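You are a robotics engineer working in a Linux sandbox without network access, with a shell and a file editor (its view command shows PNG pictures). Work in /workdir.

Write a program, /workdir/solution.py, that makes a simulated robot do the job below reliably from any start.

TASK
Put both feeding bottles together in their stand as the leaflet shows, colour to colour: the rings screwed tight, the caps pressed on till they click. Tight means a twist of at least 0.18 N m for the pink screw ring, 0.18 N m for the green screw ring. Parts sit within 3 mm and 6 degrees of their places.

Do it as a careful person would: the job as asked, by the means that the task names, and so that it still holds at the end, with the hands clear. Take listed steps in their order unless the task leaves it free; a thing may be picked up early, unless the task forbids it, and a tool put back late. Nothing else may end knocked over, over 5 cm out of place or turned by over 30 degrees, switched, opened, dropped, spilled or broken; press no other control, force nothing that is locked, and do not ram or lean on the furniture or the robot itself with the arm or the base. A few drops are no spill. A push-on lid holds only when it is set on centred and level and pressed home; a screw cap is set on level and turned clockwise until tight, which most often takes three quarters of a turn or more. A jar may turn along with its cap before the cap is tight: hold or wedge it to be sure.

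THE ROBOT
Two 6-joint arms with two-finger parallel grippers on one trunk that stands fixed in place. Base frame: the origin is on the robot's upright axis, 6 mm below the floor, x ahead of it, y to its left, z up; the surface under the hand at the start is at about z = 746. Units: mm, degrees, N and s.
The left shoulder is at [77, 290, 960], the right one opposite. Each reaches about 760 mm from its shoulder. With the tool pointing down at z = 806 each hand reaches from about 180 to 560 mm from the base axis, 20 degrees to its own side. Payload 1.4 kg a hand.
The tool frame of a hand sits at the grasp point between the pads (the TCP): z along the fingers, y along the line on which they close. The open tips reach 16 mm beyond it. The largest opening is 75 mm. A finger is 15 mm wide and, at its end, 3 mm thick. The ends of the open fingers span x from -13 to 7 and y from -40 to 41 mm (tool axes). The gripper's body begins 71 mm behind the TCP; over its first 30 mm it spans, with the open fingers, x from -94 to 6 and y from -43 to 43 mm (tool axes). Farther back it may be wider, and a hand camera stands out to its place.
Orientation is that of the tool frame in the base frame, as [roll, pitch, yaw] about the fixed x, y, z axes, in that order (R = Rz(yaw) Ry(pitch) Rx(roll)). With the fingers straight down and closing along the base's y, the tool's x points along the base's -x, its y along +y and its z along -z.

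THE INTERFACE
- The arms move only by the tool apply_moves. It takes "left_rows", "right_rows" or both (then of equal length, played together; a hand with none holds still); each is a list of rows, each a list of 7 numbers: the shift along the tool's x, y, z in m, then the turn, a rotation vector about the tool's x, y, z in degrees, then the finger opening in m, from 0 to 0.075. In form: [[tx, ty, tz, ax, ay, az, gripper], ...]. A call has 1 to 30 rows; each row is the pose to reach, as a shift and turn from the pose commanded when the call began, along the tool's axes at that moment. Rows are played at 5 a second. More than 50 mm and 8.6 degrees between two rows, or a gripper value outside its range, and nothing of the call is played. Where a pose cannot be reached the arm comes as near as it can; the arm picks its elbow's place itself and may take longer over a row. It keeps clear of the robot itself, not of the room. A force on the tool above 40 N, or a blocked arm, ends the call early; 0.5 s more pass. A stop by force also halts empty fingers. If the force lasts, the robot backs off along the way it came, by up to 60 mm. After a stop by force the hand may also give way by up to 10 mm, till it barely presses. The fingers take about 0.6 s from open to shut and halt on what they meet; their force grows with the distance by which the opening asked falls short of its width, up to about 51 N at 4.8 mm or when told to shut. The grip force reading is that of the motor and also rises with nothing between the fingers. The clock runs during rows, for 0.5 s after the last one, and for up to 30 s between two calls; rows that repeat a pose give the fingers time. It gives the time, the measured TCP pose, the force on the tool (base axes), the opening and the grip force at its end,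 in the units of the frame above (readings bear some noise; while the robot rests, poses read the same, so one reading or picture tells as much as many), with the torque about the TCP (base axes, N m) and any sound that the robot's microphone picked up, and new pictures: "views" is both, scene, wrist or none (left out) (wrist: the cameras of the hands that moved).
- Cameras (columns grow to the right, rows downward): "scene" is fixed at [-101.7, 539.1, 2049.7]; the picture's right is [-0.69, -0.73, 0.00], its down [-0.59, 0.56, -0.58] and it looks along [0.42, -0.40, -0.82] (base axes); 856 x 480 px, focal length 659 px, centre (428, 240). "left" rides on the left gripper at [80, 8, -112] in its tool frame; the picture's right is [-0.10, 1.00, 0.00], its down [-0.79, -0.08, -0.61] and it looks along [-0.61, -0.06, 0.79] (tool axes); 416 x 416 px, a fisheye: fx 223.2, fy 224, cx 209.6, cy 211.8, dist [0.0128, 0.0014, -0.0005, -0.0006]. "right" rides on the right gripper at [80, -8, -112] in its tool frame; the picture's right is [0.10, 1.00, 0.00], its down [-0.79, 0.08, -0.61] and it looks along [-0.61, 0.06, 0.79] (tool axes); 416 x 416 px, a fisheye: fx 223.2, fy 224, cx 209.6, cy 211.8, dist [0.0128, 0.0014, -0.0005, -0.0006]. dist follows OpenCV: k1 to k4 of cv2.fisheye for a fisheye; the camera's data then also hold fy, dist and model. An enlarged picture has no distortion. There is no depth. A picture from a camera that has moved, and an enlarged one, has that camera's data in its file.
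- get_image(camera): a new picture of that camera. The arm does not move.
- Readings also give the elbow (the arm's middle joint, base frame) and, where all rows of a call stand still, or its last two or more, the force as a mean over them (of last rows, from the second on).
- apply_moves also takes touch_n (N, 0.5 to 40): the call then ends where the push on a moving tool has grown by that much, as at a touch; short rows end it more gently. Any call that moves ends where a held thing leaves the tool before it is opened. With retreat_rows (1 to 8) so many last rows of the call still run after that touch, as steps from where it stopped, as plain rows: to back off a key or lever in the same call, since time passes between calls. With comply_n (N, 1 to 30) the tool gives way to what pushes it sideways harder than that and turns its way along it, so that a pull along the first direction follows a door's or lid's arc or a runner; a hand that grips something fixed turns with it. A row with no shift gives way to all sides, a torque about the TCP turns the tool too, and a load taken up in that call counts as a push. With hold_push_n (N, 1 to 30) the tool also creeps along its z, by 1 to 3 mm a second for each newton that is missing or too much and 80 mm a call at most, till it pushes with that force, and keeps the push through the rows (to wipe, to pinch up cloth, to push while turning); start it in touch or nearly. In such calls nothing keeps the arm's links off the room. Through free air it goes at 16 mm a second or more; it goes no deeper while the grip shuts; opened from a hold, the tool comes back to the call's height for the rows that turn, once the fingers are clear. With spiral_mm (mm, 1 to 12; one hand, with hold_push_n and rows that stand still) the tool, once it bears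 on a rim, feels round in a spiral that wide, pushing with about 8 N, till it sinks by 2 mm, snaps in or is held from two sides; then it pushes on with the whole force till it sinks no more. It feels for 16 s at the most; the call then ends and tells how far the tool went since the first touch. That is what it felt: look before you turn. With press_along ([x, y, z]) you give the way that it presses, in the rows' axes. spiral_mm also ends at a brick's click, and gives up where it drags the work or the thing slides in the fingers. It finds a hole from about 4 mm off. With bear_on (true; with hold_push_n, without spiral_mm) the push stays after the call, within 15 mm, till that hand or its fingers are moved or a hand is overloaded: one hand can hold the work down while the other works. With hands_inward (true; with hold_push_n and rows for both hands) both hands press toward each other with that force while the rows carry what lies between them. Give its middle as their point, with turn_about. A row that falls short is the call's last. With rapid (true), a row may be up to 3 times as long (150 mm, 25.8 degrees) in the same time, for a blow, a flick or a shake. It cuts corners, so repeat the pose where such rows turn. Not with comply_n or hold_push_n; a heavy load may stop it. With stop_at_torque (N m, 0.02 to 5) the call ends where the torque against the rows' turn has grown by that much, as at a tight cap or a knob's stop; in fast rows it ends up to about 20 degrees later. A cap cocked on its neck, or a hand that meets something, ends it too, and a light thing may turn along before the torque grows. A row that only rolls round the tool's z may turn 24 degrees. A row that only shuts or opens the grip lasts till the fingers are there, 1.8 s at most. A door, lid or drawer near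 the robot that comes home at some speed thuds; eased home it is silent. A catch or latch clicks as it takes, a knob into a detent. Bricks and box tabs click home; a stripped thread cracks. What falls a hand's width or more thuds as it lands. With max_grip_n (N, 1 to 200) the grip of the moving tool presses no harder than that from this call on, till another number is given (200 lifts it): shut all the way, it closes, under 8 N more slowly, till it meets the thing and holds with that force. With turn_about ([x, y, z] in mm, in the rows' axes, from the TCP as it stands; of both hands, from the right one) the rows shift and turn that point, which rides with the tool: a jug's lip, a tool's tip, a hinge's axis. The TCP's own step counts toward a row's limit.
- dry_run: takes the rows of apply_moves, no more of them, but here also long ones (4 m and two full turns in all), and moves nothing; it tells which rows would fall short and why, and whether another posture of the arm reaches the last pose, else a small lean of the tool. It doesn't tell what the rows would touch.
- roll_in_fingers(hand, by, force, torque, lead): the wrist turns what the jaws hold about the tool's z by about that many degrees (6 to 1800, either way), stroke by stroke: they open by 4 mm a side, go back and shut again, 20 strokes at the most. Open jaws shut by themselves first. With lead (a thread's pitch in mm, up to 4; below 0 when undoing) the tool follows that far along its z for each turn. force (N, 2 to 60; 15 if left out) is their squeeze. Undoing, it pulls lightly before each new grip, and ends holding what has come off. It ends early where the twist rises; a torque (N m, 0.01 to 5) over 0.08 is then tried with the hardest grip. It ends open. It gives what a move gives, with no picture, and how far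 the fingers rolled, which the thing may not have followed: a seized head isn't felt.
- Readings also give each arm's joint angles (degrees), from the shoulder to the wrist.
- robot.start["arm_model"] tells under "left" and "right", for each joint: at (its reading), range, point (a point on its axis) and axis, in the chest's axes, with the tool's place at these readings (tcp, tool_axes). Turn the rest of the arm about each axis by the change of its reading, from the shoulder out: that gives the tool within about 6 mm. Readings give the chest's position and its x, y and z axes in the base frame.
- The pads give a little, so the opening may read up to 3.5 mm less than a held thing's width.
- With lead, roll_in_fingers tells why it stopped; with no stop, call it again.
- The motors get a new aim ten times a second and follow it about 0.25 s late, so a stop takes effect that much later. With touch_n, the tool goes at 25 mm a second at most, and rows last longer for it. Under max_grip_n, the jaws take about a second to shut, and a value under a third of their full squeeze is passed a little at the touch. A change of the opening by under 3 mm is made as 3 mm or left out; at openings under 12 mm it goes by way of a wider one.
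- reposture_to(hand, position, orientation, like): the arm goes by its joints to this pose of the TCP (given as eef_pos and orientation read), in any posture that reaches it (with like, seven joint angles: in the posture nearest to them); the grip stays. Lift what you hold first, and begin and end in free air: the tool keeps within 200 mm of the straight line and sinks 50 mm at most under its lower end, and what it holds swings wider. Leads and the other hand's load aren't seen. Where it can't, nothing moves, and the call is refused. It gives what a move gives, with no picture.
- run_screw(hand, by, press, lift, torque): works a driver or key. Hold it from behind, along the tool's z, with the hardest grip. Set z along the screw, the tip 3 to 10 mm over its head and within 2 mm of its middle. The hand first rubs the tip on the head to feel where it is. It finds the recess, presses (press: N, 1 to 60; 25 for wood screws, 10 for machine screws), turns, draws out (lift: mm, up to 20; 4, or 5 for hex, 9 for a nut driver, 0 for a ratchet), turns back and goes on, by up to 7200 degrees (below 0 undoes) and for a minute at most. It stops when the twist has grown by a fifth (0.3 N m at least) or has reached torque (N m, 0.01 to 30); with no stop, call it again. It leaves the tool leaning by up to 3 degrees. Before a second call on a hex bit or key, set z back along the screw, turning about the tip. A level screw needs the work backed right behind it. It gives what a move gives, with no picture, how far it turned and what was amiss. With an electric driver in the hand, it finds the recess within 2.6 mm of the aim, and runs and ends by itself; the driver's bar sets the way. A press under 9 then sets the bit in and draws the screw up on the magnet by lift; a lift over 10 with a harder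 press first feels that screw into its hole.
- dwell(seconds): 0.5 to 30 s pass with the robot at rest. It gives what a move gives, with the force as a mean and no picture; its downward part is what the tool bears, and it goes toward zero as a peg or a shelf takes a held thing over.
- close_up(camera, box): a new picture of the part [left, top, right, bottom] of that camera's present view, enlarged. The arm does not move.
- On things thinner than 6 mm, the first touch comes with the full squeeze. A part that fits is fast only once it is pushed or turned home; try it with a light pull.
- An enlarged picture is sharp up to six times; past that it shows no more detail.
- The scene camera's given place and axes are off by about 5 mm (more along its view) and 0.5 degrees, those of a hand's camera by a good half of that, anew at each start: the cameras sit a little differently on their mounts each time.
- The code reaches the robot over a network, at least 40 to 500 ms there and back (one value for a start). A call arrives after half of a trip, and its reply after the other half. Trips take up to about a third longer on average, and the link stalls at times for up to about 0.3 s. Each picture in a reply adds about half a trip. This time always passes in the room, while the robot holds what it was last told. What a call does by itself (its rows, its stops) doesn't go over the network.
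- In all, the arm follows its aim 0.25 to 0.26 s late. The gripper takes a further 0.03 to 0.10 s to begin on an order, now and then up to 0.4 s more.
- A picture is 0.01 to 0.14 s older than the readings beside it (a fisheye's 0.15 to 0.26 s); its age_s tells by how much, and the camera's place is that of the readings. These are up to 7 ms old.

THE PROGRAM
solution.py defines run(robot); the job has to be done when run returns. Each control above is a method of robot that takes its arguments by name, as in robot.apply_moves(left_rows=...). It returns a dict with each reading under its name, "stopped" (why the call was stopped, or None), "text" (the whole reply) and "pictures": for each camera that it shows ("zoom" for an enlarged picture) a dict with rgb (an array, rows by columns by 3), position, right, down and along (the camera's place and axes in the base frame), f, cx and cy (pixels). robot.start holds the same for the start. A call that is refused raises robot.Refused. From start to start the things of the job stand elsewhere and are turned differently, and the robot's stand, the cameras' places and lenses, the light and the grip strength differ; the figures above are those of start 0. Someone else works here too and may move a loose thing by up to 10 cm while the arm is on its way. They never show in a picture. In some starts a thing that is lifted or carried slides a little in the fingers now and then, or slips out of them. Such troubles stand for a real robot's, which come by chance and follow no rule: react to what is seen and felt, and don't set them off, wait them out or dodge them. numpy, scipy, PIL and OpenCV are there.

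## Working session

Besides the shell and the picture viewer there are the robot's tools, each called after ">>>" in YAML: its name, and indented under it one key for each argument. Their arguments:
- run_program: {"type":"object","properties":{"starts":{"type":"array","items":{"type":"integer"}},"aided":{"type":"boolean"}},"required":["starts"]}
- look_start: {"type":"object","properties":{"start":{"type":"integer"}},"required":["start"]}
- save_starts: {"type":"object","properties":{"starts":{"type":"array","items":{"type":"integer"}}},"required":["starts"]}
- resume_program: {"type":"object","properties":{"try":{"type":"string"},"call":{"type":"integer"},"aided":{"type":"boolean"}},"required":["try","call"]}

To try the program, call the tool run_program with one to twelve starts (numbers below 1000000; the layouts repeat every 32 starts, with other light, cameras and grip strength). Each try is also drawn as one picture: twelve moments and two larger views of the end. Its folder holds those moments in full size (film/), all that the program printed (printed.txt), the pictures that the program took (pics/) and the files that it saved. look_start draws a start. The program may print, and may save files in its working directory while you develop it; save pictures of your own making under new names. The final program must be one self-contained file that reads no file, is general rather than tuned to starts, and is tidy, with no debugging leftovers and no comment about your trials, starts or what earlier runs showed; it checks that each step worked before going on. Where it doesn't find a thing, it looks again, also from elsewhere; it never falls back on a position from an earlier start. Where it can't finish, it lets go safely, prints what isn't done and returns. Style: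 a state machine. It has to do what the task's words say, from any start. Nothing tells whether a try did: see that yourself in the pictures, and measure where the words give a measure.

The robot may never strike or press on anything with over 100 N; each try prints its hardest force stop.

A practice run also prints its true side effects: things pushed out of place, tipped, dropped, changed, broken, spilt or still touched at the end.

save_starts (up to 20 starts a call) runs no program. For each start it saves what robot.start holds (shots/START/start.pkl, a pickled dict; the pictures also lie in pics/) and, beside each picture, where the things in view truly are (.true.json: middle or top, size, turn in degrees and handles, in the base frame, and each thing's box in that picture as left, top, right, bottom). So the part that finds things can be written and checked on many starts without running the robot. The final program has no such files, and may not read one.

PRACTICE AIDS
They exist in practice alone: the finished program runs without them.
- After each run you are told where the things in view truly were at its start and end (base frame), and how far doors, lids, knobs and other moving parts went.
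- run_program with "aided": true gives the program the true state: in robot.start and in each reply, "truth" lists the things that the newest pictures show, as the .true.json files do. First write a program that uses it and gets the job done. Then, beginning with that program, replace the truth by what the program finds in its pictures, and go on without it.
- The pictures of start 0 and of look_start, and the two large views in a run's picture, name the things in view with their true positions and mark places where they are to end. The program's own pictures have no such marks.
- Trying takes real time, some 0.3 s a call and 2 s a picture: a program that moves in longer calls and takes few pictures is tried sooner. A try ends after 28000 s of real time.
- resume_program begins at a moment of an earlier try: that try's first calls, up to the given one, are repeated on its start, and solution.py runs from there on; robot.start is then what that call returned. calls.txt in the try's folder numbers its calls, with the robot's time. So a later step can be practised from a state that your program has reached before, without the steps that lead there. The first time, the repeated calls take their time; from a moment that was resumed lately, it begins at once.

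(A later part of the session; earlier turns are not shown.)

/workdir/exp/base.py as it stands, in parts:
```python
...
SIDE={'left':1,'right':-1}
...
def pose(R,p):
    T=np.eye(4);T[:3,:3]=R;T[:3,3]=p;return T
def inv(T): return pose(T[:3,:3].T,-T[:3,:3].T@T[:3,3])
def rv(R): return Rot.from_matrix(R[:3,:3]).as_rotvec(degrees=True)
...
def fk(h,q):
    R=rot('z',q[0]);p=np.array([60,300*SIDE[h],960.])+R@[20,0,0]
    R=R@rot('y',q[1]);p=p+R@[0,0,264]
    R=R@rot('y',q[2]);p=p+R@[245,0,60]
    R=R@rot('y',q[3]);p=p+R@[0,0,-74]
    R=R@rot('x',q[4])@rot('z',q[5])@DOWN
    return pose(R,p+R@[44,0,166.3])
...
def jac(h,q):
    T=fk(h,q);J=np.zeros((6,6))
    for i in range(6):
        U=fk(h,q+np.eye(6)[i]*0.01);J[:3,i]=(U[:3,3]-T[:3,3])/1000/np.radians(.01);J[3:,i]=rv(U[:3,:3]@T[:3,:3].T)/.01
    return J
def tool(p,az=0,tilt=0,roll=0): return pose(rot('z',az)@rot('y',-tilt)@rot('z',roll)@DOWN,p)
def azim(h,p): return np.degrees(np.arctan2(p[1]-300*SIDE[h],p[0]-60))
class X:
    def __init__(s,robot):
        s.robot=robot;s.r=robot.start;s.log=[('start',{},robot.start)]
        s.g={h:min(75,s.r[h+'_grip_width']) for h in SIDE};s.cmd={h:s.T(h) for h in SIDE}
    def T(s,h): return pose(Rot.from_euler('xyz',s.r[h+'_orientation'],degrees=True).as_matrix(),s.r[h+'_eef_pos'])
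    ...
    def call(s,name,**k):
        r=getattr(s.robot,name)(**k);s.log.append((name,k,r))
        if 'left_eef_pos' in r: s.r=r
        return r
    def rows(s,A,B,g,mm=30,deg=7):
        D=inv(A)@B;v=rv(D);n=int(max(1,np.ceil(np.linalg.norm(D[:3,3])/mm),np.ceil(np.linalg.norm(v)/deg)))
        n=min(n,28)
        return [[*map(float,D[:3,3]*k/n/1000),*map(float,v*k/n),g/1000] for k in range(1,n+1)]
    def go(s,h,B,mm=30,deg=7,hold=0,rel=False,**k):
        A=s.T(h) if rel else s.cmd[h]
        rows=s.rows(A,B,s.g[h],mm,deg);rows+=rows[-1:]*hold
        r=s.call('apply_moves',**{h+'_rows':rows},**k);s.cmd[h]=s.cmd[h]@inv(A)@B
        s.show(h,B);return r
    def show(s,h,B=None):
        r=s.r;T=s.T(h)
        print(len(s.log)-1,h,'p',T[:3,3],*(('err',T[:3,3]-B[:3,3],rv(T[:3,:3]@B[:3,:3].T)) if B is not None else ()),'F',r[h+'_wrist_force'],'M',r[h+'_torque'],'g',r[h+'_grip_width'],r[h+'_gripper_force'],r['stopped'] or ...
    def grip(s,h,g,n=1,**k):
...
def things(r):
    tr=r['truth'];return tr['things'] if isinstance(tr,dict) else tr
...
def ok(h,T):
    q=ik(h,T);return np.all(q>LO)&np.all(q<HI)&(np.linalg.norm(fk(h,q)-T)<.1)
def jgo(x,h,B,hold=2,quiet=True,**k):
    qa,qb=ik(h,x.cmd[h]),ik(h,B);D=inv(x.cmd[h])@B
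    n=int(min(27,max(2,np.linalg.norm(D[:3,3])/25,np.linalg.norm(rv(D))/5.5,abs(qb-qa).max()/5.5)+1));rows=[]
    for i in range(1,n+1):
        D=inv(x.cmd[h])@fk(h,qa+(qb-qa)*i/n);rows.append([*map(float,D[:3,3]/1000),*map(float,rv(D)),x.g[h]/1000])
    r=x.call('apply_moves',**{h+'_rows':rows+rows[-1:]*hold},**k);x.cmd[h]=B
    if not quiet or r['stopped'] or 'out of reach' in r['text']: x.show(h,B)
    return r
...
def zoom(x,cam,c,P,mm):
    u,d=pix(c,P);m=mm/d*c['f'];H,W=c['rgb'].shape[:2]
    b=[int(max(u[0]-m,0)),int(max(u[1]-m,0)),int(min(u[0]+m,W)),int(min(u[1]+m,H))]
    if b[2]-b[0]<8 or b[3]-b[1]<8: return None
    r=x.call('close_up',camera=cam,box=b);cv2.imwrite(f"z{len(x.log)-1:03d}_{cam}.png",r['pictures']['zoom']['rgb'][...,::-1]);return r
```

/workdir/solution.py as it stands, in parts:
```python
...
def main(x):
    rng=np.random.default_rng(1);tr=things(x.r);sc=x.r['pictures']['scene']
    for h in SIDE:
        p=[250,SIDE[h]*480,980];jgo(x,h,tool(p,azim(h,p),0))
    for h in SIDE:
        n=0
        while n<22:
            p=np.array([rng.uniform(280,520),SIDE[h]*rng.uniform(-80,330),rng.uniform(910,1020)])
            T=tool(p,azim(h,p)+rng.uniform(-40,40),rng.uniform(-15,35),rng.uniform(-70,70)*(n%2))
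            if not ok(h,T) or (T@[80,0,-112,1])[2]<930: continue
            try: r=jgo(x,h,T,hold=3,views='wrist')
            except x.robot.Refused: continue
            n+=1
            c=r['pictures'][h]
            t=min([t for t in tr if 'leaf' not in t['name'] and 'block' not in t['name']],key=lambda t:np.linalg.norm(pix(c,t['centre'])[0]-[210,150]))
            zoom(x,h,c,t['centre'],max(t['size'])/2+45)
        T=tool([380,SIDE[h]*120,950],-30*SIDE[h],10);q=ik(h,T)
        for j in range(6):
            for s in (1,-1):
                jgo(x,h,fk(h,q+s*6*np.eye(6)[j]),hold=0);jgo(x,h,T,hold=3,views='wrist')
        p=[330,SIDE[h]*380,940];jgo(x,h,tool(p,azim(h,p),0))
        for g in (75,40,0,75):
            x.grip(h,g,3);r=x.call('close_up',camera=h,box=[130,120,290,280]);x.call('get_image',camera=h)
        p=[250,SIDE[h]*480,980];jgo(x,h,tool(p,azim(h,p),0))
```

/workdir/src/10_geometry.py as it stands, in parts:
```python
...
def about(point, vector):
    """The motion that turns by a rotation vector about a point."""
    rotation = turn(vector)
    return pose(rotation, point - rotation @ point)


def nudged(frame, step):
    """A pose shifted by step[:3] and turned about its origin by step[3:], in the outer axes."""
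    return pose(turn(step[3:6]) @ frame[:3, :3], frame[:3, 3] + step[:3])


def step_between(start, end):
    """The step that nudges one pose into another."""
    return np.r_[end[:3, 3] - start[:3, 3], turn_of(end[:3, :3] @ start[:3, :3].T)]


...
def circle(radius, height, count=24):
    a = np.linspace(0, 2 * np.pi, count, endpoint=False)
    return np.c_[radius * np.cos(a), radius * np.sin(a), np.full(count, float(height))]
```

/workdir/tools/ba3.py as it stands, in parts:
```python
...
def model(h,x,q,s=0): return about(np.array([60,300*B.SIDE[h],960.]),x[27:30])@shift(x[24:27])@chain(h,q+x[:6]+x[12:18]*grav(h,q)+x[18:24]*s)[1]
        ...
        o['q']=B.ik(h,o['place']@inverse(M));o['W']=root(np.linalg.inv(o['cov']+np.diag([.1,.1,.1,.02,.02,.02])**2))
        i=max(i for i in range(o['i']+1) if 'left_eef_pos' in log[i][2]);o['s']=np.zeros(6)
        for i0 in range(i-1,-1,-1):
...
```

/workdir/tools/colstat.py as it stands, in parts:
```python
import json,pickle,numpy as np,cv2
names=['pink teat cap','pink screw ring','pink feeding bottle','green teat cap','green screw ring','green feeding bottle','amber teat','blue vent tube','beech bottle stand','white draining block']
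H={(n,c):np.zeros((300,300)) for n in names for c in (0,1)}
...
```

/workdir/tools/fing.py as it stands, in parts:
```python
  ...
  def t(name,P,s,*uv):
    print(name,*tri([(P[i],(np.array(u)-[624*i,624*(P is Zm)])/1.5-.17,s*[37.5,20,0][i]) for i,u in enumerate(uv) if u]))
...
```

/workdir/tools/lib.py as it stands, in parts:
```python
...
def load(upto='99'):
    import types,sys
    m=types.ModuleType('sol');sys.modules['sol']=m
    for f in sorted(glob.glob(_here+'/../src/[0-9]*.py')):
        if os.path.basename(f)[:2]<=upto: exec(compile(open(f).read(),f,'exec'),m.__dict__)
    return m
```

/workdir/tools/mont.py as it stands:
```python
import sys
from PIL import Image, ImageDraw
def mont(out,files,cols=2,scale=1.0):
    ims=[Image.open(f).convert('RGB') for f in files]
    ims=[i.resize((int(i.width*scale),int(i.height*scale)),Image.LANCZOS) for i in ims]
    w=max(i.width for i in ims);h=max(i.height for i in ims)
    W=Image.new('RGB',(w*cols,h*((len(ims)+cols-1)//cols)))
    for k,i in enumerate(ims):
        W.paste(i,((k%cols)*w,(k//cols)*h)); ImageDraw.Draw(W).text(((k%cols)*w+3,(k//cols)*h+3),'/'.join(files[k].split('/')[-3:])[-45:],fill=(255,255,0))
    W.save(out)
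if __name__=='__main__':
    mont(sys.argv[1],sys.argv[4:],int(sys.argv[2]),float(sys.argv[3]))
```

```bash
cd /workdir && cat > exp/b2.py <<'E'

import sys;sys.path.insert(0,'/workdir/tools');sys.path.insert(0,'/workdir/exp')
import ba3,sol as S,campose
ST=os.getcwd().split('start')[-1].split('_')[0]
CAL=pickle.load(open('/workdir/runs/007_start%s/cal.pkl'%ST,'rb'))
W0=np.array([.28,1.4,1.1,1.2,.95,.75])
class A:
    def __init__(s,x,h):
        s.x,s.h=x,h;s.c=ik(h,x.T(h));s.dir=np.zeros(6);s.tint=None
        if os.path.exists('/workdir/exp/state.pkl') and x.r['time_s']>0:
            s.c,s.dir,x.g[h]=pickle.load(open('/workdir/exp/state.pkl','rb')).get((ST,h,tuple(x.r[h+'_eef_pos'])),(s.c,s.dir,x.g[h]))
    def note(s):
        f='/workdir/exp/state.pkl';d=pickle.load(open(f,'rb')) if os.path.exists(f) else {}
        d[ST,s.h,tuple(s.x.r[s.h+'_eef_pos'])]=(s.c,s.dir,s.x.g[s.h]);pickle.dump(d,open(f,'wb'))
    def q(s): return ik(s.h,s.x.T(s.h))
    def T(s): return ba3.model(s.h,CAL[s.h][0],s.q(),s.dir)
    def ik(s,T):
        G=T.copy()
        for _ in range(4): q=ik(s.h,G);G=fk(s.h,q)@inv(ba3.model(s.h,CAL[s.h][0],q,s.dir))@T
        if not ok(s.h,G): print('UNREACHABLE',ik(s.h,G))
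        return ik(s.h,G)
    def play(s,cs,hold=2,**k):
        D=[inv(fk(s.h,s.c))@fk(s.h,c) for c in cs];rows=[[*map(float,d[:3,3]/1000),*map(float,rv(d)),s.x.g[s.h]/1000] for d in D]
        q=s.q();r=s.x.call('apply_moves',**{s.h+'_rows':rows+rows[-1:]*hold},**k);s.c=cs[-1];d=s.q()-q;s.dir=np.clip(s.dir+d/.12,-1,1);s.note()
        ex=[l for l in r['text'].split('\n') if not l.startswith(('left_','right_','time_s','chest','left joints allow','right joints allow','picture'))]
        if ex or r['stopped']: print('  !!',len(s.x.log)-1,r['stopped'],ex)
        return r
    def go(s,T,line=True,mm=25,deg=5.5,hold=2,**k):
        T0=s.T();q0=s.q();q1=s.ik(T);d=S.step_between(T0,T)
        n=int(min(27,max(np.linalg.norm(d[:3])/mm,np.linalg.norm(d[3:])/deg,abs(q1-q0).max()/5.5)+1))
        qs=[q0]+[s.ik(S.nudged(T0,d*i/n)) if line else q0+(q1-q0)*i/n for i in range(1,n+1)];lead=s.c-q0;cs=[]
        for a,b in zip(qs,qs[1:]):
            f=np.clip(abs(b-a)/.1,0,1);lead=lead*(1-f)+f*np.sign(b-a)*W0*.85;cs.append(b+lead)
        return s.play(cs,hold,**k)
    def settle(s,T,n=6,v=False):
        for i in range(n+1):
            e=S.step_between(s.T(),T);q=s.q();dq=s.ik(T)-q;lead=s.c-q
            if v: print('   e',e,'dq',dq,'lead',lead)
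            if (np.linalg.norm(e[:3])<.6 and np.linalg.norm(e[3:])<.5) or i==n: break
            sg=np.sign(dq);new=sg*np.maximum(sg*lead,.7*W0)
            s.play([np.where(abs(dq)>.04,q+dq+new,s.c)],1)
        print(len(s.x.log)-1,'settled',i,e)
    def put(s,T,v=False,**k): s.go(T,**k);s.settle(T,v=v)
    def push(s,M,n=3,hold=2,**k):
        "move the command by a room motion given as function of share"
        C=ba3.model(s.h,CAL[s.h][0],s.c,s.dir);r=s.play([s.ik(M((i+1)/n)@C) for i in range(n)],hold,**k);s.show();return r
    def show(s):
        r=s.x.r;h=s.h;print(len(s.x.log)-1,h,'p',s.T()[:3,3],'lead',s.c-s.q(),'F',r[h+'_wrist_force'],'M',r[h+'_torque'],'g',r[h+'_grip_width'],r[h+'_gripper_force'])
    def grip(s,g,n=1,**k): s.x.g[s.h]=g;s.play([s.c],n-1,**k);s.show()
    def snap(s,P=None,mm=60,scene=False):
        c=s.x.call('get_image',camera=s.h)['pictures'][s.h];P=s.T()[:3,3] if P is None else P
        r=zoom(s.x,s.h,c,P,mm)
        if scene: zoom(s.x,'scene',SC,P,scene)
        return r
SC=pickle.load(open('/workdir/shots/%s/start.pkl'%ST,'rb'))['pictures']['scene']
def truth(x,*names,cam='scene'):
    tr=things(x.call('get_image',camera=cam));out=[t for n in names for t in tr if n in t['name']]
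    print('   T',len(x.log)-1,[(t['name'],t['centre'],t['yaw'],t['tilt']) for t in out]);return out
def up(d): return pose(np.eye(3),[0,0,d])
def spin(c,a,dz=0): return lambda f:up(dz*f)@S.about(np.array(c,float),[0,0,a*f])
E
cat > exp/e4.py <<'E'
def main(x):
    L,R=A(x,'left'),A(x,'right');z0=739
    p=[250,-480,980];R.go(tool(p,azim('right',p)),line=False)
    b=np.array([572,196,z0+100.]);G=tool(b,azim('left',b),25)
    L.put(up(70)@G,line=False,v=True);L.put(G,v=True);L.snap(scene=200)
    L.grip(0);L.snap();truth(x,'green feed')
    L.put(up(70)@G,v=True);L.snap();truth(x,'green feed',cam='left')
    ho=np.array([436,1,0])+52*np.array([np.cos(np.radians(-83)),np.sin(np.radians(-83)),0]);print(ho)
    H=tool(ho+[0,0,z0+100],azim('left',ho),25)
    L.put(up(70)@H,v=True);L.put(up(42)@H,v=True);L.snap(ho+[0,0,z0+36]);truth(x,'green feed','stand',cam='left')
    L.go(up(20)@H,mm=5);L.show();L.go(up(6)@H,mm=5);L.show();truth(x,'green feed','stand',cam='left')
    for i in range(3): L.push(lambda f:up(-3*f))
    truth(x,'green feed','stand',cam='left')
    for i in range(4): L.push(spin(ho,-8));truth(x,'green feed','stand',cam='left')
    L.grip(75);L.go(up(90)@L.T());truth(x,'green feed','stand',cam='left');L.snap(ho+[0,0,z0+60],90)
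E
cat exp/base.py exp/b2.py exp/e4.py > solution.py
```

```text
(no output)
```

>>> run_program:
  starts: [15]
  aided: true

```text
start 15: the program crashed; ended at 13 s after 9 calls; force stops 0; side effects: none; picture: runs/008_start15/film.png
truly, at the start (base frame, mm): beech bottle stand middle [436.0, 1.0, 757.0], turned -83.0 degrees; pink feeding bottle middle [604.0, -166.0, 802.0], turned 75.0 degrees; blue vent tube middle [395.0, 283.0, 751.0], turned -159.0 degrees; amber teat middle [337.0, -11.0, 759.0], turned -175.0 degrees; green feeding bottle middle [572.0, 196.0, 802.0], turned 8.0 degrees; blue vent tube middle [370.0, 179.0, 751.0], turned -95.0 degrees; amber teat middle [533.0, 104.0, 759.0], turned -77.0 degrees; pink screw ring middle [277.0, 318.0, 751.0], turned 145.0 degrees; pink teat cap middle [518.0, -268.0, 764.0], turned 85.0 degrees; green screw ring middle [449.0, -185.0, 751.0], turned -64.0 degrees; green teat cap middle [562.0, -20.0, 764.0], turned 132.0 degrees; white draining block middle [504.0, 311.0, 757.0], turned -86.0 degrees
truly, at the end (base frame, mm): beech bottle stand middle [436.0, 1.0, 757.0], turned -83.0 degrees; pink feeding bottle middle [604.0, -166.0, 802.0], turned 75.0 degrees; blue vent tube middle [395.0, 283.0, 751.0], turned -159.0 degrees; amber teat middle [337.0, -11.0, 759.0], turned -175.0 degrees; green feeding bottle middle [572.0, 196.0, 802.0], turned 8.0 degrees; blue vent tube middle [370.0, 179.0, 751.0], turned -95.0 degrees; amber teat middle [533.0, 104.0, 759.0], turned -77.0 degrees; pink screw ring middle [277.0, 318.0, 751.0], turned 145.0 degrees; pink teat cap middle [518.0, -268.0, 764.0], turned 85.0 degrees; green screw ring middle [449.0, -185.0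, 751.0], turned -64.0 degrees; green teat cap middle [562.0, -20.0, 764.0], turned 132.0 degrees; white draining block middle [504.0, 311.0, 757.0], turned -86.0 degrees; leaflet middle [781.0, -10.0, 872.0], turned -87.0 degrees
   e [ 5.52  1.48 -1.89  0.14 -0.3   0.18] dq [ 0.22  1.25 -1.7   0.18  0.16 -0.12] lead [ 0.3   2.36 -2.63 -0.81  0.86 -0.68]
   e [-1.9   0.97 -2.05 -0.05  0.49  0.31] dq [ 0.1  -0.05  0.45  0.08 -0.05  0.26] lead [ 0.4   2.3  -2.18  0.88  0.82 -0.42]
   e [ 3.71 -0.82  5.27 -0.3  -0.88  0.21] dq [ 0.02  0.01 -1.    0.06 -0.02  0.22] lead [ 0.42 -0.85 -0.25  0.94 -0.49  0.68]
   e [ 3.61 -1.13  5.54 -0.29 -0.86  0.16] dq [-0.01  0.03 -1.1   0.16 -0.03  0.2 ] lead [ 0.39 -0.79 -1.87  1.13 -0.51  0.85]
   e [-2.08 -0.3  -3.77 -0.01  0.5   0.13] dq [-0.05 -0.01  0.75 -0.25 -0.02  0.21] lead [ 0.35 -0.89 -1.1   0.83 -0.47  1.08]
   e [ 2.79 -1.53  3.08 -0.06 -0.74 -0.38] dq [-0.11  0.01 -0.55 -0.21 -0.03 -0.27] lead [-0.03 -0.84  0.2  -1.03 -0.55  0.73]
   e [ 2.65 -0.72  3.1  -0.06 -0.66 -0.24] dq [-0.03  0.01 -0.57 -0.12 -0.02 -0.22] lead [-0.2  -0.85 -1.33 -1.11 -0.47 -0.63]
8 settled 6 [ 2.65 -0.72  3.1  -0.06 -0.66 -0.24]
Traceback (most recent call last):
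  File "solution.py", line 65, in run
    try: main(x)
         ~~~~^^^
  File "solution.py", line 154, in main
    L.put(up(70)@G,line=False,v=True);L.put(G,v=True);L.snap(scene=200)
                                      ~~~~~^^^^^^^^^^
  File "solution.py", line 132, in put
    def put(s,T,v=False,**k): s.go(T,**k);s.settle(T,v=v)
                              ~~~~^^^^^^^
  File "solution.py", line 123, in go
    return s.play(cs,hold,**k)
           ~~~~~~^^^^^^^^^^^^^
  File "solution.py", line 113, in play
    q=s.q();r=s.x.call('apply_moves',**{s.h+'_rows':rows+rows[-1:]*hold},**k);s.c=cs[-1];d=s.q()-q;s.dir=np.clip(s.dir+d/.12,-1,1);s.note()
              ~~~~~~~~^^^^^^^^^^^^^^^^^^^^^^^^^^^^^^^^^^^^^^^^^^^^^^^^^^^^^^^
  File "solution.py", line 45, in call
    r=getattr(s.robot,name)(**k);s.log.append((name,k,r))
Refused: row 1 steps farther than a row can; nothing moved
```

```bash
cd /workdir && cat > exp/e5.py <<'E'
def main(x):
    c={};q0={};D={}
    def play(offs,hold=0,tag=''):
        k={}
        for h in SIDE:
            Ds=[inv(fk(h,c[h]))@fk(h,q0[h]+o) for o in offs];rows=[[*map(float,d[:3,3]/1000),*map(float,rv(d)),.075] for d in Ds];k[h+'_rows']=rows+rows[-1:]*hold;c[h]=q0[h]+offs[-1]
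        x.call('apply_moves',**k);D.setdefault(tag,[]).append([offs[-1]+np.zeros(6)]+[ik(h,x.T(h))-q0[h] for h in SIDE])
    for h,r,t in(('left',560,25),('right',430,5)):
        p=[r,SIDE[h]*250,930];T=tool(p,azim(h,p),t);jgo(x,h,T);c[h]=q0[h]=ik(h,T)
    u=np.array([.4,1,1,1,.8,.8])
    for a in np.r_[np.arange(0,16),np.arange(16,-16,-1),np.arange(-16,1)]: play([a*.3*u],0,'ramp')
    rng=np.random.default_rng(0)
    for tag,prof in(('fast',[.5,0]),('mid',np.linspace(1,0,7)[1:]),('slow',np.linspace(1,0,16)[1:]**1.5)):
        for s in (1,-1):
            for i in range(5):
                o=rng.normal(0,.3,6);play([o+s*u*2,o+s*u*5]+[o+s*u*5*f for f in [1,1,*prof]],2,tag+str(s))
    for tag,amp in(('d1',np.linspace(2.5,0,20)*(-1)**np.arange(20)),('d2',np.linspace(3,0,28)*np.sin(np.arange(28)*np.pi/2+np.pi/2)),('d3',np.linspace(2.4,0,7)*(-1)**np.arange(7))):
        for i in range(8):
            o=rng.normal(0,.3,6)
            try: play([o+a*u*[1,1,-1,.8,.8,.8] for a in amp],1,tag)
            except x.robot.Refused: pass
    pickle.dump(D,open('D.pkl','wb'))
E
cat exp/base.py exp/e5.py > solution.py
```

```text
(no output)
```

>>> run_program:
  starts: [15]
  aided: true

```text
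start 15: the program crashed; ended at 56 s after 68 calls; force stops 0; side effects: none; picture: runs/009_start15/film.png
truly, at the start (base frame, mm): beech bottle stand middle [436.0, 1.0, 757.0], turned -83.0 degrees; pink feeding bottle middle [604.0, -166.0, 802.0], turned 75.0 degrees; blue vent tube middle [395.0, 283.0, 751.0], turned -159.0 degrees; amber teat middle [337.0, -11.0, 759.0], turned -175.0 degrees; green feeding bottle middle [572.0, 196.0, 802.0], turned 8.0 degrees; blue vent tube middle [370.0, 179.0, 751.0], turned -95.0 degrees; amber teat middle [533.0, 104.0, 759.0], turned -77.0 degrees; pink screw ring middle [277.0, 318.0, 751.0], turned 145.0 degrees; pink teat cap middle [518.0, -268.0, 764.0], turned 85.0 degrees; green screw ring middle [449.0, -185.0, 751.0], turned -64.0 degrees; green teat cap middle [562.0, -20.0, 764.0], turned 132.0 degrees; white draining block middle [504.0, 311.0, 757.0], turned -86.0 degrees
truly, at the end (base frame, mm): beech bottle stand middle [436.0, 1.0, 757.0], turned -83.0 degrees; pink feeding bottle middle [604.0, -166.0, 802.0], turned 75.0 degrees; blue vent tube middle [395.0, 283.0, 751.0], turned -159.0 degrees; amber teat middle [337.0, -11.0, 759.0], turned -175.0 degrees; green feeding bottle middle [572.0, 196.0, 802.0], turned 8.0 degrees; blue vent tube middle [370.0, 179.0, 751.0], turned -95.0 degrees; amber teat middle [533.0, 104.0, 759.0], turned -77.0 degrees; pink screw ring middle [277.0, 318.0, 751.0], turned 145.0 degrees; pink teat cap middle [518.0, -268.0, 764.0], turned 85.0 degrees; green screw ring middle [449.0, -185.0, 751.0], turned -64.0 degrees; green teat cap middle [562.0, -20.0, 764.0], turned 132.0 degrees; white draining block middle [504.0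, 311.0, 757.0], turned -86.0 degrees; leaflet middle [781.0, -10.0, 872.0], turned -87.0 degrees
Traceback (most recent call last):
  File "solution.py", line 65, in run
    try: main(x)
         ~~~~^^^
  File "solution.py", line 105, in main
    o=rng.normal(0,.3,6);play([o+s*u*2,o+s*u*5]+[o+s*u*5*f for f in [1,1,*prof]],2,tag+str(s))
                         ~~~~^^^^^^^^^^^^^^^^^^^^^^^^^^^^^^^^^^^^^^^^^^^^^^^^^^^^^^^^^^^^^^^^^
  File "solution.py", line 96, in play
    x.call('apply_moves',**k);D.setdefault(tag,[]).append([offs[-1]+np.zeros(6)]+[ik(h,x.T(h))-q0[h] for h in SIDE])
    ~~~~~~^^^^^^^^^^^^^^^^^^^
  File "solution.py", line 45, in call
    r=getattr(s.robot,name)(**k);s.log.append((name,k,r))
Refused: row 2 steps farther than a row can; nothing moved
```

```bash
cd /workdir && rm -f view/a.png && python3 - <<'E'
import pickle,numpy as np,cv2
np.set_printoptions(precision=2,suppress=True,linewidth=200)
D=pickle.load(open('runs/009_start15/D.pkl','rb'))
a=np.array(D['ramp']);im=np.full((600,1800,3),255,np.uint8)
for h in(0,1):
  for j in range(6):
    s=27/[.4,1,1,1,.8,.8][j];P=np.int32(np.c_[a[:,0,j]*s+150+300*j,-a[:,1+h,j]*s+150+300*h]);cv2.line(im,(300*j,300*h+300),(300*j+300,300*h),(200,200,200));cv2.polylines(im,[P],0,(255,0,0),1,16)
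    for p in P: cv2.circle(im,p,2,(0,0,255),-1)
cv2.imwrite('view/a.png',im)
for k,v in D.items():
    if k=='ramp':continue
    v=np.array(v)
    for h in(1,2): print(k,len(v),(v[:,0]-v[:,h]).mean(0),(v[:,0]-v[:,h]).std(0))
E
```

```text
Traceback (most recent call last):
  File "<stdin>", line 3, in <module>
FileNotFoundError: [Errno 2] No such file or directory: 'runs/009_start15/D.pkl'
```

View /workdir/view/a.png

```text
The path /workdir/view/a.png does not exist. Please provide a valid path.
```

```bash
cd /workdir && python3 - <<'E'
s=open('exp/e5.py').read()
s=s.replace("play([o+s*u*2,o+s*u*5]+[o+s*u*5*f for f in [1,1,*prof]],2,tag+str(s))","play([o+s*u*[1,1,-1,.8,.8,.8]*5*f for f in [.3,.7,1,1,1,*prof]],2,tag+str(s))")
s=s.replace("x.call('apply_moves',**k);","x.call('apply_moves',rapid=tag[0]=='d',**k);pickle.dump(D,open('D.pkl','wb'));")
open('exp/e5.py','w').write(s)
E
cat exp/base.py exp/e5.py > solution.py
cat > tools/dplot.py <<'E'
import pickle,numpy as np,cv2,sys
np.set_printoptions(precision=2,suppress=True,linewidth=200)
D=pickle.load(open(sys.argv[1]+'/D.pkl','rb'))
if 'ramp' in D:
 a=np.array(D['ramp']);im=np.full((600,1800,3),255,np.uint8)
 for h in(0,1):
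  for j in range(6):
    s=27/[.4,1,1,1,.8,.8][j];P=np.int32(np.c_[a[:,0,j]*s+150+300*j,-a[:,1+h,j]*s+150+300*h]);cv2.line(im,(300*j,300*h+300),(300*j+300,300*h),(200,200,200));cv2.polylines(im,[P],0,(255,0,0),1,16)
    for p in P: cv2.circle(im,p,2,(0,0,255),-1)
 cv2.imwrite('view/a.png',im)
for k,v in D.items():
    if k=='ramp':continue
    v=np.array(v)
    for h in(1,2): print(k,len(v),(v[:,0]-v[:,h]).mean(0),(v[:,0]-v[:,h]).std(0))
E
```

```text
(no output)
```

>>> run_program:
  starts: [15]
  aided: true

```text
start 15: the program ran to its end; ended at 268 s after 121 calls; force stops 0; side effects: none; picture: runs/010_start15/film.png
truly, at the start (base frame, mm): beech bottle stand middle [436.0, 1.0, 757.0], turned -83.0 degrees; pink feeding bottle middle [604.0, -166.0, 802.0], turned 75.0 degrees; blue vent tube middle [395.0, 283.0, 751.0], turned -159.0 degrees; amber teat middle [337.0, -11.0, 759.0], turned -175.0 degrees; green feeding bottle middle [572.0, 196.0, 802.0], turned 8.0 degrees; blue vent tube middle [370.0, 179.0, 751.0], turned -95.0 degrees; amber teat middle [533.0, 104.0, 759.0], turned -77.0 degrees; pink screw ring middle [277.0, 318.0, 751.0], turned 145.0 degrees; pink teat cap middle [518.0, -268.0, 764.0], turned 85.0 degrees; green screw ring middle [449.0, -185.0, 751.0], turned -64.0 degrees; green teat cap middle [562.0, -20.0, 764.0], turned 132.0 degrees; white draining block middle [504.0, 311.0, 757.0], turned -86.0 degrees
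truly, at the end (base frame, mm): beech bottle stand middle [436.0, 1.0, 757.0], turned -83.0 degrees; pink feeding bottle middle [604.0, -166.0, 802.0], turned 75.0 degrees; blue vent tube middle [395.0, 283.0, 751.0], turned -159.0 degrees; amber teat middle [337.0, -11.0, 759.0], turned -175.0 degrees; green feeding bottle middle [572.0, 196.0, 802.0], turned 8.0 degrees; blue vent tube middle [370.0, 179.0, 751.0], turned -95.0 degrees; amber teat middle [533.0, 104.0, 759.0], turned -77.0 degrees; pink screw ring middle [277.0, 318.0, 751.0], turned 145.0 degrees; pink teat cap middle [518.0, -268.0, 764.0], turned 85.0 degrees; green screw ring middle [449.0, -185.0, 751.0], turned -64.0 degrees; green teat cap middle [562.0, -20.0, 764.0], turned 132.0 degrees; white draining block middle [504.0, 311.0, 757.0], turned -86.0 degrees; leaflet middle [781.0, -10.0, 872.0], turned -87.0 degrees
```

```bash
cd /workdir && rm -f view/a.png && python3 tools/dplot.py runs/010_start15
```

```text
fast1 5 [-0.45 -2.19  1.01 -1.46 -0.79 -0.84] [0.04 0.46 0.76 0.6  0.05 0.13]
fast1 5 [-0.4  -1.7   0.59 -1.08 -0.95 -0.82] [0.11 0.16 0.14 0.15 0.06 0.14]
fast-1 5 [ 0.46  1.41 -1.16  1.28  0.83  0.79] [0.2  0.17 0.2  0.21 0.17 0.19]
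fast-1 5 [ 0.14  1.47 -1.24  1.26  1.05  0.91] [0.1  0.24 0.31 0.23 0.04 0.17]
mid1 5 [-0.42 -2.29  0.91 -1.25 -0.78 -0.8 ] [0.09 0.15 0.22 0.15 0.08 0.06]
mid1 5 [-0.39 -2.01  0.93 -1.19 -1.14 -0.8 ] [0.1  0.25 0.37 0.34 0.11 0.11]
mid-1 5 [ 0.47  1.61 -1.47  1.49  0.95  0.84] [0.06 0.09 0.08 0.17 0.05 0.1 ]
mid-1 5 [ 0.21  1.36 -1.27  1.25  1.14  0.85] [0.06 0.19 0.32 0.23 0.11 0.13]
slow1 5 [-0.54 -2.32  1.05 -1.31 -0.81 -0.89] [0.03 0.21 0.38 0.29 0.08 0.09]
slow1 5 [-0.47 -2.09  0.86 -1.21 -1.03 -0.82] [0.08 0.06 0.08 0.12 0.05 0.16]
slow-1 5 [ 0.43  1.54 -1.35  1.4   0.96  0.81] [0.05 0.27 0.35 0.29 0.06 0.12]
slow-1 5 [ 0.34  1.56 -1.41  1.35  1.09  0.84] [0.06 0.1  0.11 0.07 0.04 0.16]
d1 8 [-0.01  0.16  0.02  0.2   0.01 -0.06] [0.08 0.32 0.24 0.23 0.13 0.23]
d1 8 [-0.03 -0.02 -0.25  0.21  0.32 -0.03] [0.07 0.28 0.23 0.27 0.13 0.18]
d2 8 [ 0.01 -0.32 -0.16  0.08  0.03 -0.06] [0.07 0.26 0.32 0.19 0.1  0.1 ]
d2 8 [-0.09 -0.34 -0.21 -0.01 -0.02  0.09] [0.07 0.15 0.16 0.17 0.14 0.09]
d3 8 [-0.15 -0.7  -0.09  0.03 -0.05 -0.14] [0.17 0.18 0.35 0.43 0.22 0.14]
d3 8 [-0.16 -0.7  -0.05 -0.15  0.1  -0.15] [0.11 0.21 0.31 0.38 0.17 0.14]
```

View /workdir/view/a.png

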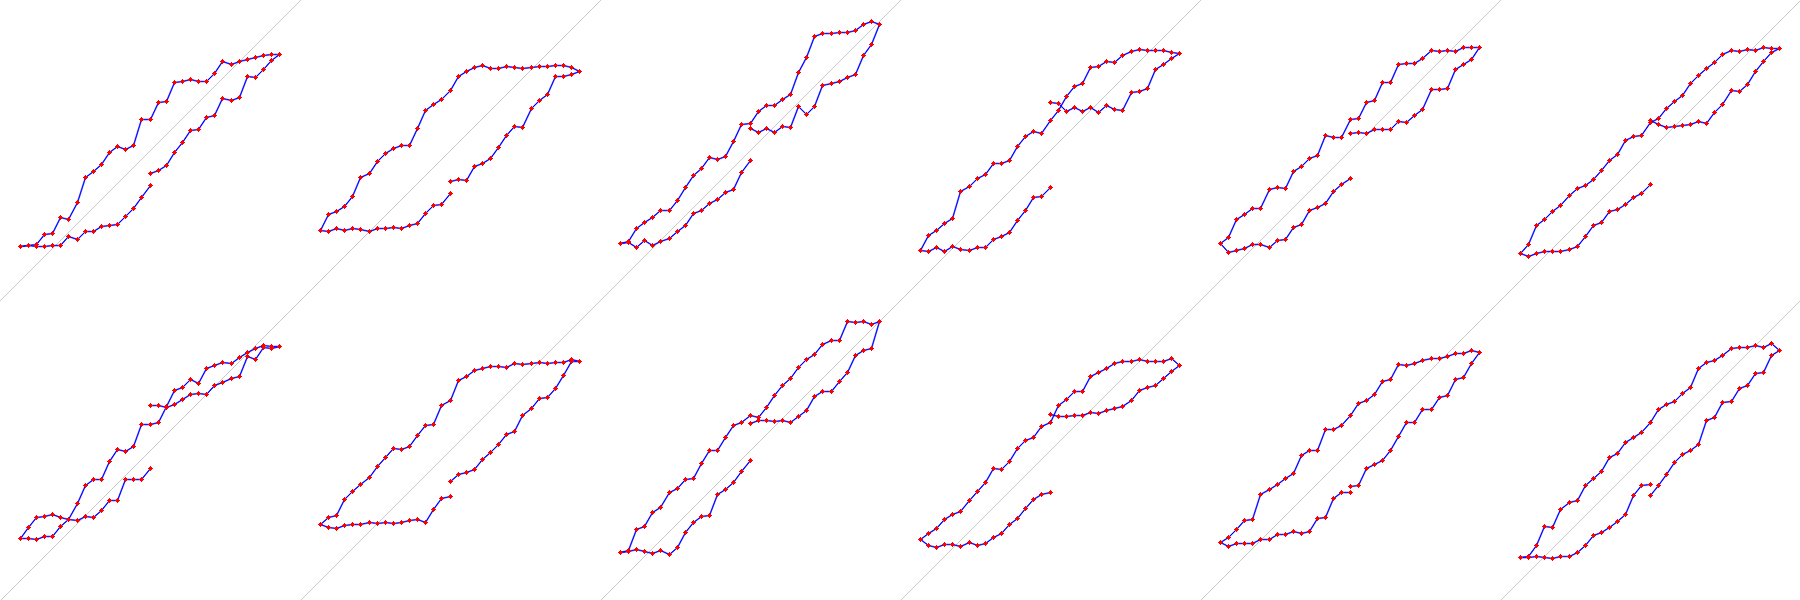

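```bash
cd /workdir && python3 - <<'E'
s=open('exp/b2.py').read()
a=s.index("    def settle");b=s.index("    def put")
s=s[:a]+'''    def settle(s,T,n=12,v=False,tol=.8):
        import itertools
        Wt=np.array([1,1,.5,.6,.6,.3])
        for i in range(n+1):
            e=S.step_between(s.T(),T);q=s.q();J=np.radians(jac(s.h,q))*np.r_[[1000]*3,[57.3]*3][:,None]*Wt[:,None]
            if np.linalg.norm(e*Wt)<tol or i==n: break
            best=None
            for m in itertools.product((0,1),repeat=6):
                m=np.array(m)
                if not m.any(): continue
                Jm=J*m;nn=(Jm**2).sum(0);dq=np.linalg.solve(Jm.T@Jm+np.diag(.02*nn+1e-6),Jm.T@(e*Wt))
                cost=((Jm@dq-e*Wt)**2).sum()+(nn*(.02*dq**2+(.05*W0)**2)).sum()
                if best is None or cost<best[0]: best=cost,dq,m
            _,dq,m=best;sg=np.sign(dq)*m;k=(sg>0).astype(int);ix=np.arange(6)
            rest=np.where(m,q+dq+sg*W0*.3,q+np.clip(s.c-q,-.5*W0,.5*W0));peak=np.where(m,q+dq+sg*s.K[k,ix],rest)
            s.play([rest,peak,peak,rest],0);d=s.q()-q
            s.K[k,ix]+=.7*sg*(dq-d)
            if v: print('   e',e,'dq',dq,'got',d)
        print(len(s.x.log)-1,'settled',i,e,*(s.K if v else ()))
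'''+s[b:]
s=s.replace("s.tint=None","s.tint=None;s.K=np.array([[.45,2.1,1.4,1.3,1,.9],[.45,1.6,1,1.4,1.1,.9]])")
s=s.replace("W0=np.array([.28,1.4,1.1,1.2,.95,.75])","W0=np.array([.4,1.7,1.1,1.3,.95,.8])")
s=s.replace("        D=[inv(fk(s.h,s.c))","""        d=inv(fk(s.h,s.c))@fk(s.h,cs[0])
        if np.linalg.norm(d[:3,3])>45 or np.linalg.norm(rv(d))>8: cs=[(s.c+cs[0])/2]+cs
        D=[inv(fk(s.h,s.c))""")
open('exp/b2.py','w').write(s)
E
cat exp/base.py exp/b2.py exp/e4.py > solution.py
```

```text
(no output)
```

>>> run_program:
  starts: [15]
  aided: true

```text
start 15: the program ran to its end; ended at 54 s after 52 calls; force stops 0; side effects: none; picture: runs/011_start15/film.png
truly, at the start (base frame, mm): beech bottle stand middle [436.0, 1.0, 757.0], turned -83.0 degrees; pink feeding bottle middle [604.0, -166.0, 802.0], turned 75.0 degrees; blue vent tube middle [395.0, 283.0, 751.0], turned -159.0 degrees; amber teat middle [337.0, -11.0, 759.0], turned -175.0 degrees; green feeding bottle middle [572.0, 196.0, 802.0], turned 8.0 degrees; blue vent tube middle [370.0, 179.0, 751.0], turned -95.0 degrees; amber teat middle [533.0, 104.0, 759.0], turned -77.0 degrees; pink screw ring middle [277.0, 318.0, 751.0], turned 145.0 degrees; pink teat cap middle [518.0, -268.0, 764.0], turned 85.0 degrees; green screw ring middle [449.0, -185.0, 751.0], turned -64.0 degrees; green teat cap middle [562.0, -20.0, 764.0], turned 132.0 degrees; white draining block middle [504.0, 311.0, 757.0], turned -86.0 degrees
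truly, at the end (base frame, mm): beech bottle stand middle [437.0, 0.0, 757.0], turned -84.0 degrees; pink feeding bottle middle [604.0, -166.0, 802.0], turned 75.0 degrees; blue vent tube middle [395.0, 283.0, 751.0], turned -159.0 degrees; amber teat middle [337.0, -11.0, 759.0], turned -175.0 degrees; green feeding bottle middle [442.0, -51.0, 810.0], turned -50.0 degrees; blue vent tube middle [370.0, 179.0, 751.0], turned -95.0 degrees; amber teat middle [533.0, 104.0, 759.0], turned -77.0 degrees; pink screw ring middle [277.0, 318.0, 751.0], turned 145.0 degrees; pink teat cap middle [518.0, -268.0, 764.0], turned 85.0 degrees; green screw ring middle [449.0, -185.0, 751.0], turned -64.0 degrees; green teat cap middle [562.0, -20.0, 764.0], turned 132.0 degrees; leaflet middle [781.0, -10.0, 872.0], turned -87.0 degrees; white draining block middle [504.0, 311.0, 757.0], turned -86.0 degrees
[-1.83  2.01 -4.07  0.45  0.6   0.27] dq [0.   0.39 0.   0.52 0.13 0.23] got [-0.02  0.26  0.06  0.49  0.11  0.19]
29 settled 2 [-0.18  0.43 -1.09 -0.02  0.05  0.16] [0.45 2.1  1.19 1.57 1.17 0.76] [0.41 1.66 0.98 1.35 0.97 0.99]
   T 32 [('green feeding bottle', [442.0, -51.0, 845.0], -24.0, 0), ('beech bottle stand', [436.0, 1.0, 757.0], -83.0, 0)]
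33 left p [441.67 -49.88 859.39] lead [ 0.23  1.51  0.95 -1.34  0.39  0.74] F [0.3, -1.2, 4.0] M [0.09, 0.11, -0.05] g 50.7 54.3
34 left p [441.77 -49.55 846.75] lead [ 0.2   1.64  1.05 -1.61  0.35  0.68] F [0.1, -0.9, 4.0] M [0.09, 0.17, -0.06] g 50.7 54.0
   T 35 [('green feeding bottle', [441.0, -50.0, 810.0], -24.0, 0), ('beech bottle stand', [436.0, 1.0, 757.0], -83.0, 0)]
36 left p [441.86 -49.53 846.64] lead [ 0.23  1.83  1.39 -2.14  0.34  0.66] F [2.2, -2.1, 7.1] M [0.09, 0.21, -0.11] g 50.7 53.8
37 left p [441.88 -49.64 846.15] lead [ 0.19  2.09  1.55 -2.46  0.36  0.69] F [1.8, -3.3, 8.8] M [0.16, 0.25, -0.09] g 50.7 53.3
38 left p [442.44 -50.18 846.28] lead [ 0.18  2.21  1.99 -2.92  0.36  0.7 ] F [2.1, -2.1, 9.4] M [0.17, 0.29, -0.07] g 50.7 53.6
   T 39 [('green feeding bottle', [441.0, -51.0, 810.0], -24.0, 0), ('beech bottle stand', [436.0, 1.0, 757.0], -83.0, 0)]
40 left p [442.41 -51.76 846.06] lead [ 0.37  2.46  1.45 -2.17 -0.54 -1.74] F [1.2, -1.3, 8.4] M [0.18, 0.29, 0.22] g 50.7 54.3
   T 41 [('green feeding bottle', [442.0, -51.0, 810.0], -29.0, 0), ('beech bottle stand', [436.0, 1.0, 757.0], -83.0, 0)]
42 left p [442.16 -52.92 846.39] lead [ 0.47  2.81  0.71 -1.36 -0.41 -1.98] F [-3.9, 2.3, 7.7] M [0.0, 0.16, 0.23] g 50.7 53.7
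   T 43 [('green feeding bottle', [442.0, -52.0, 810.0], -37.0, 1), ('beech bottle stand', [437.0, 0.0, 757.0], -84.0, 0)]
44 left p [441.7  -52.97 846.42] lead [ 0.51  3.38 -0.43 -0.33 -0.32 -2.13] F [-9.7, 7.8, 4.8] M [0.05, 0.18, 0.17] g 50.7 53.7
   T 45 [('green feeding bottle', [442.0, -52.0, 810.0], -45.0, 1), ('beech bottle stand', [437.0, 0.0, 757.0], -84.0, 0)]
46 left p [442.13 -53.08 846.3 ] lead [ 0.35  3.27 -0.3  -0.39  0.17 -2.39] F [-11.5, 7.3, 5.1] M [-0.01, 0.13, 0.25] g 50.7 53.9
   T 47 [('green feeding bottle', [442.0, -52.0, 810.0], -53.0, 1), ('beech bottle stand', [437.0, 0.0, 757.0], -84.0, 0)]
48 left p [440.71 -50.87 828.06] lead [ 0.33  0.97  0.06 -0.42  0.36 -1.01] F [-4.5, 2.7, 0.5] M [-0.03, 0.07, 0.03] g 74.7 0.0
   T 50 [('green feeding bottle', [442.0, -51.0, 810.0], -50.0, 0), ('beech bottle stand', [437.0, 0.0, 757.0], -84.0, 0)]
```

```bash
cd /workdir && head -32 runs/011_start15/printed.txt | cut -c1-200; rm -f view/a.png; python3 tools/mont.py view/a.png 3 1 runs/011_start15/z*left.png; ls runs/011_start15
```

```text
   e [ 5.09 -0.52  1.11 -0.04 -0.66  0.13] dq [ 0.    0.    0.   -1.19  0.18  0.  ] got [-0.01 -0.02 -0.04 -0.75  0.39  0.02]
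   e [ 1.71 -1.    0.07 -0.22  0.17 -0.04] dq [ 0.    0.    0.   -0.43 -0.21  0.  ] got [-0.02  0.07 -0.16 -0.21 -0.1   0.02]
   e [ 0.31 -0.73 -0.53 -0.15  0.47 -0.04] dq [ 0.    0.    0.   -0.09 -0.22  0.  ] got [-0.01 -0.07  0.15 -0.28 -0.1   0.01]
5 settled 3 [-0.26 -0.61 -0.28 -0.11  0.62 -0.05] [0.45 2.1  1.4  1.63 1.17 0.9 ] [0.45 1.6  1.   1.4  0.96 0.9 ]
   e [ 2.81 -0.94  1.54 -0.17 -0.69  0.03] dq [ 0.    0.   -0.22 -0.43  0.    0.36] got [-0.01  0.02 -0.32 -0.5   0.06  0.38]
7 settled 1 [-0.56 -0.09 -0.33  0.09  0.03 -0.21] [0.45 2.1  1.33 1.59 1.17 0.9 ] [0.45 1.6  1.   1.4  0.96 0.88]
11 left p [572.73 196.03 839.27] lead [ 0.08  0.73 -0.05 -0.51 -0.53  0.22] F [-8.0, 2.0, 0.2] M [0.06, -0.04, -0.02] g 50.7 54.2
   T 14 [('green feeding bottle', [572.0, 195.0, 802.0], 8.0, 0)]
   e [ 3.4  -0.55  3.07 -0.02 -0.48 -0.14] dq [ 0.    0.   -0.48 -0.34  0.   -0.22] got [-0.05  0.1  -0.17 -0.43  0.07 -0.04]
   e [ 1.25 -0.26  2.07  0.07  0.01 -0.13] dq [ 0.    0.   -0.32  0.    0.   -0.04] got [ 0.09 -0.02  0.06 -0.04 -0.08 -0.17]
   e [ 1.31 -0.13  2.26  0.01  0.02  0.05] dq [ 0.    0.   -0.34  0.    0.   -0.15] got [-0.09  0.01 -0.02 -0.    0.15 -0.1 ]
   e [ 1.18 -0.46  2.21 -0.04  0.04  0.11] dq [ 0.    0.   -0.32  0.    0.    0.22] got [ 0.08 -0.01  0.01  0.01 -0.11  0.2 ]
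   e [ 1.3  -0.19  2.24 -0.    0.03  0.08] dq [ 0.    0.   -0.33  0.    0.   -0.09] got [-0.17  0.12 -0.35  0.12  0.14 -0.12]
20 settled 5 [ 0.2  -0.47  0.8   0.01  0.24  0.06] [0.45 2.1  2.26 1.52 1.17 0.95] [0.45 1.6  1.   1.4  0.96 0.9 ]
   T 23 [('green feeding bottle', [571.0, 195.0, 870.0], 7.0, 0)]
[442.34 -50.61   0.  ]
   e [ 3.18 -1.44 -0.09 -0.22 -0.37  0.17] dq [ 0.11  0.25 -0.29 -0.55  0.   -0.16] got [ 0.22  0.15 -0.95 -0.71 -0.02 -0.36]
   e [-1.24  3.12 -5.4   0.69  0.83  0.58] dq [0.17 0.35 0.34 0.33 0.   0.14] got [0.11 0.5  0.37 0.43 0.07 0.06]
26 settled 2 [ 0.56  0.28  0.74 -0.08 -0.01  0.45] [0.45 2.1  1.8  1.41 1.17 0.81] [0.41 1.57 0.98 1.33 0.96 0.96]
   e [ 2.63 -2.31  1.74 -0.46 -0.41  0.2 ] dq [ 0.    0.   -0.23 -0.57  0.   -0.07] got [ 0.06  0.04 -1.1  -0.34 -0.1  -0.13]
   e [-1.83  2.01 -4.07  0.45  0.6   0.27] dq [0.   0.39 0.   0.52 0.13 0.23] got [-0.02  0.26  0.06  0.49  0.11  0.19]
29 settled 2 [-0.18  0.43 -1.09 -0.02  0.05  0.16] [0.45 2.1  1.19 1.57 1.17 0.76] [0.41 1.66 0.98 1.35 0.97 0.99]
   T 32 [('green feeding bottle', [442.0, -51.0, 845.0], -24.0, 0), ('beech bottle stand', [436.0, 1.0, 757.0], -83.0, 0)]
33 left p [441.67 -49.88 859.39] lead [ 0.23  1.51  0.95 -1.34  0.39  0.74] F [0.3, -1.2, 4.0] M [0.09, 0.11, -0.05] g 50.7 54.3
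34 left p [441.77 -49.55 846.75] lead [ 0.2   1.64  1.05 -1.61  0.35  0.68] F [0.1, -0.9, 4.0] M [0.09, 0.17, -0.06] g 50.7 54.0
   T 35 [('green feeding bottle', [441.0, -50.0, 810.0], -24.0, 0), ('beech bottle stand', [436.0, 1.0, 757.0], -83.0, 0)]
36 left p [441.86 -49.53 846.64] lead [ 0.23  1.83  1.39 -2.14  0.34  0.66] F [2.2, -2.1, 7.1] M [0.09, 0.21, -0.11] g 50.7 53.8
37 left p [441.88 -49.64 846.15] lead [ 0.19  2.09  1.55 -2.46  0.36  0.69] F [1.8, -3.3, 8.8] M [0.16, 0.25, -0.09] g 50.7 53.3
38 left p [442.44 -50.18 846.28] lead [ 0.18  2.21  1.99 -2.92  0.36  0.7 ] F [2.1, -2.1, 9.4] M [0.17, 0.29, -0.07] g 50.7 53.6
   T 39 [('green feeding bottle', [441.0, -51.0, 810.0], -24.0, 0), ('beech bottle stand', [436.0, 1.0, 757.0], -83.0, 0)]
40 left p [442.41 -51.76 846.06] lead [ 0.37  2.46  1.45 -2.17 -0.54 -1.74] F [1.2, -1.3, 8.4] M [0.18, 0.29, 0.22] g 50.7 54.3
   T 41 [('green feeding bottle', [442.0, -51.0, 810.0], -29.0, 0), ('beech bottle stand', [436.0, 1.0, 757.0], -83.0, 0)]
calls.txt
film
film.png
log.pkl
pics
printed.txt
solution.py
z009_left.png
z010_scene.png
z013_left.png
z022_left.png
z031_left.png
z052_left.png
```

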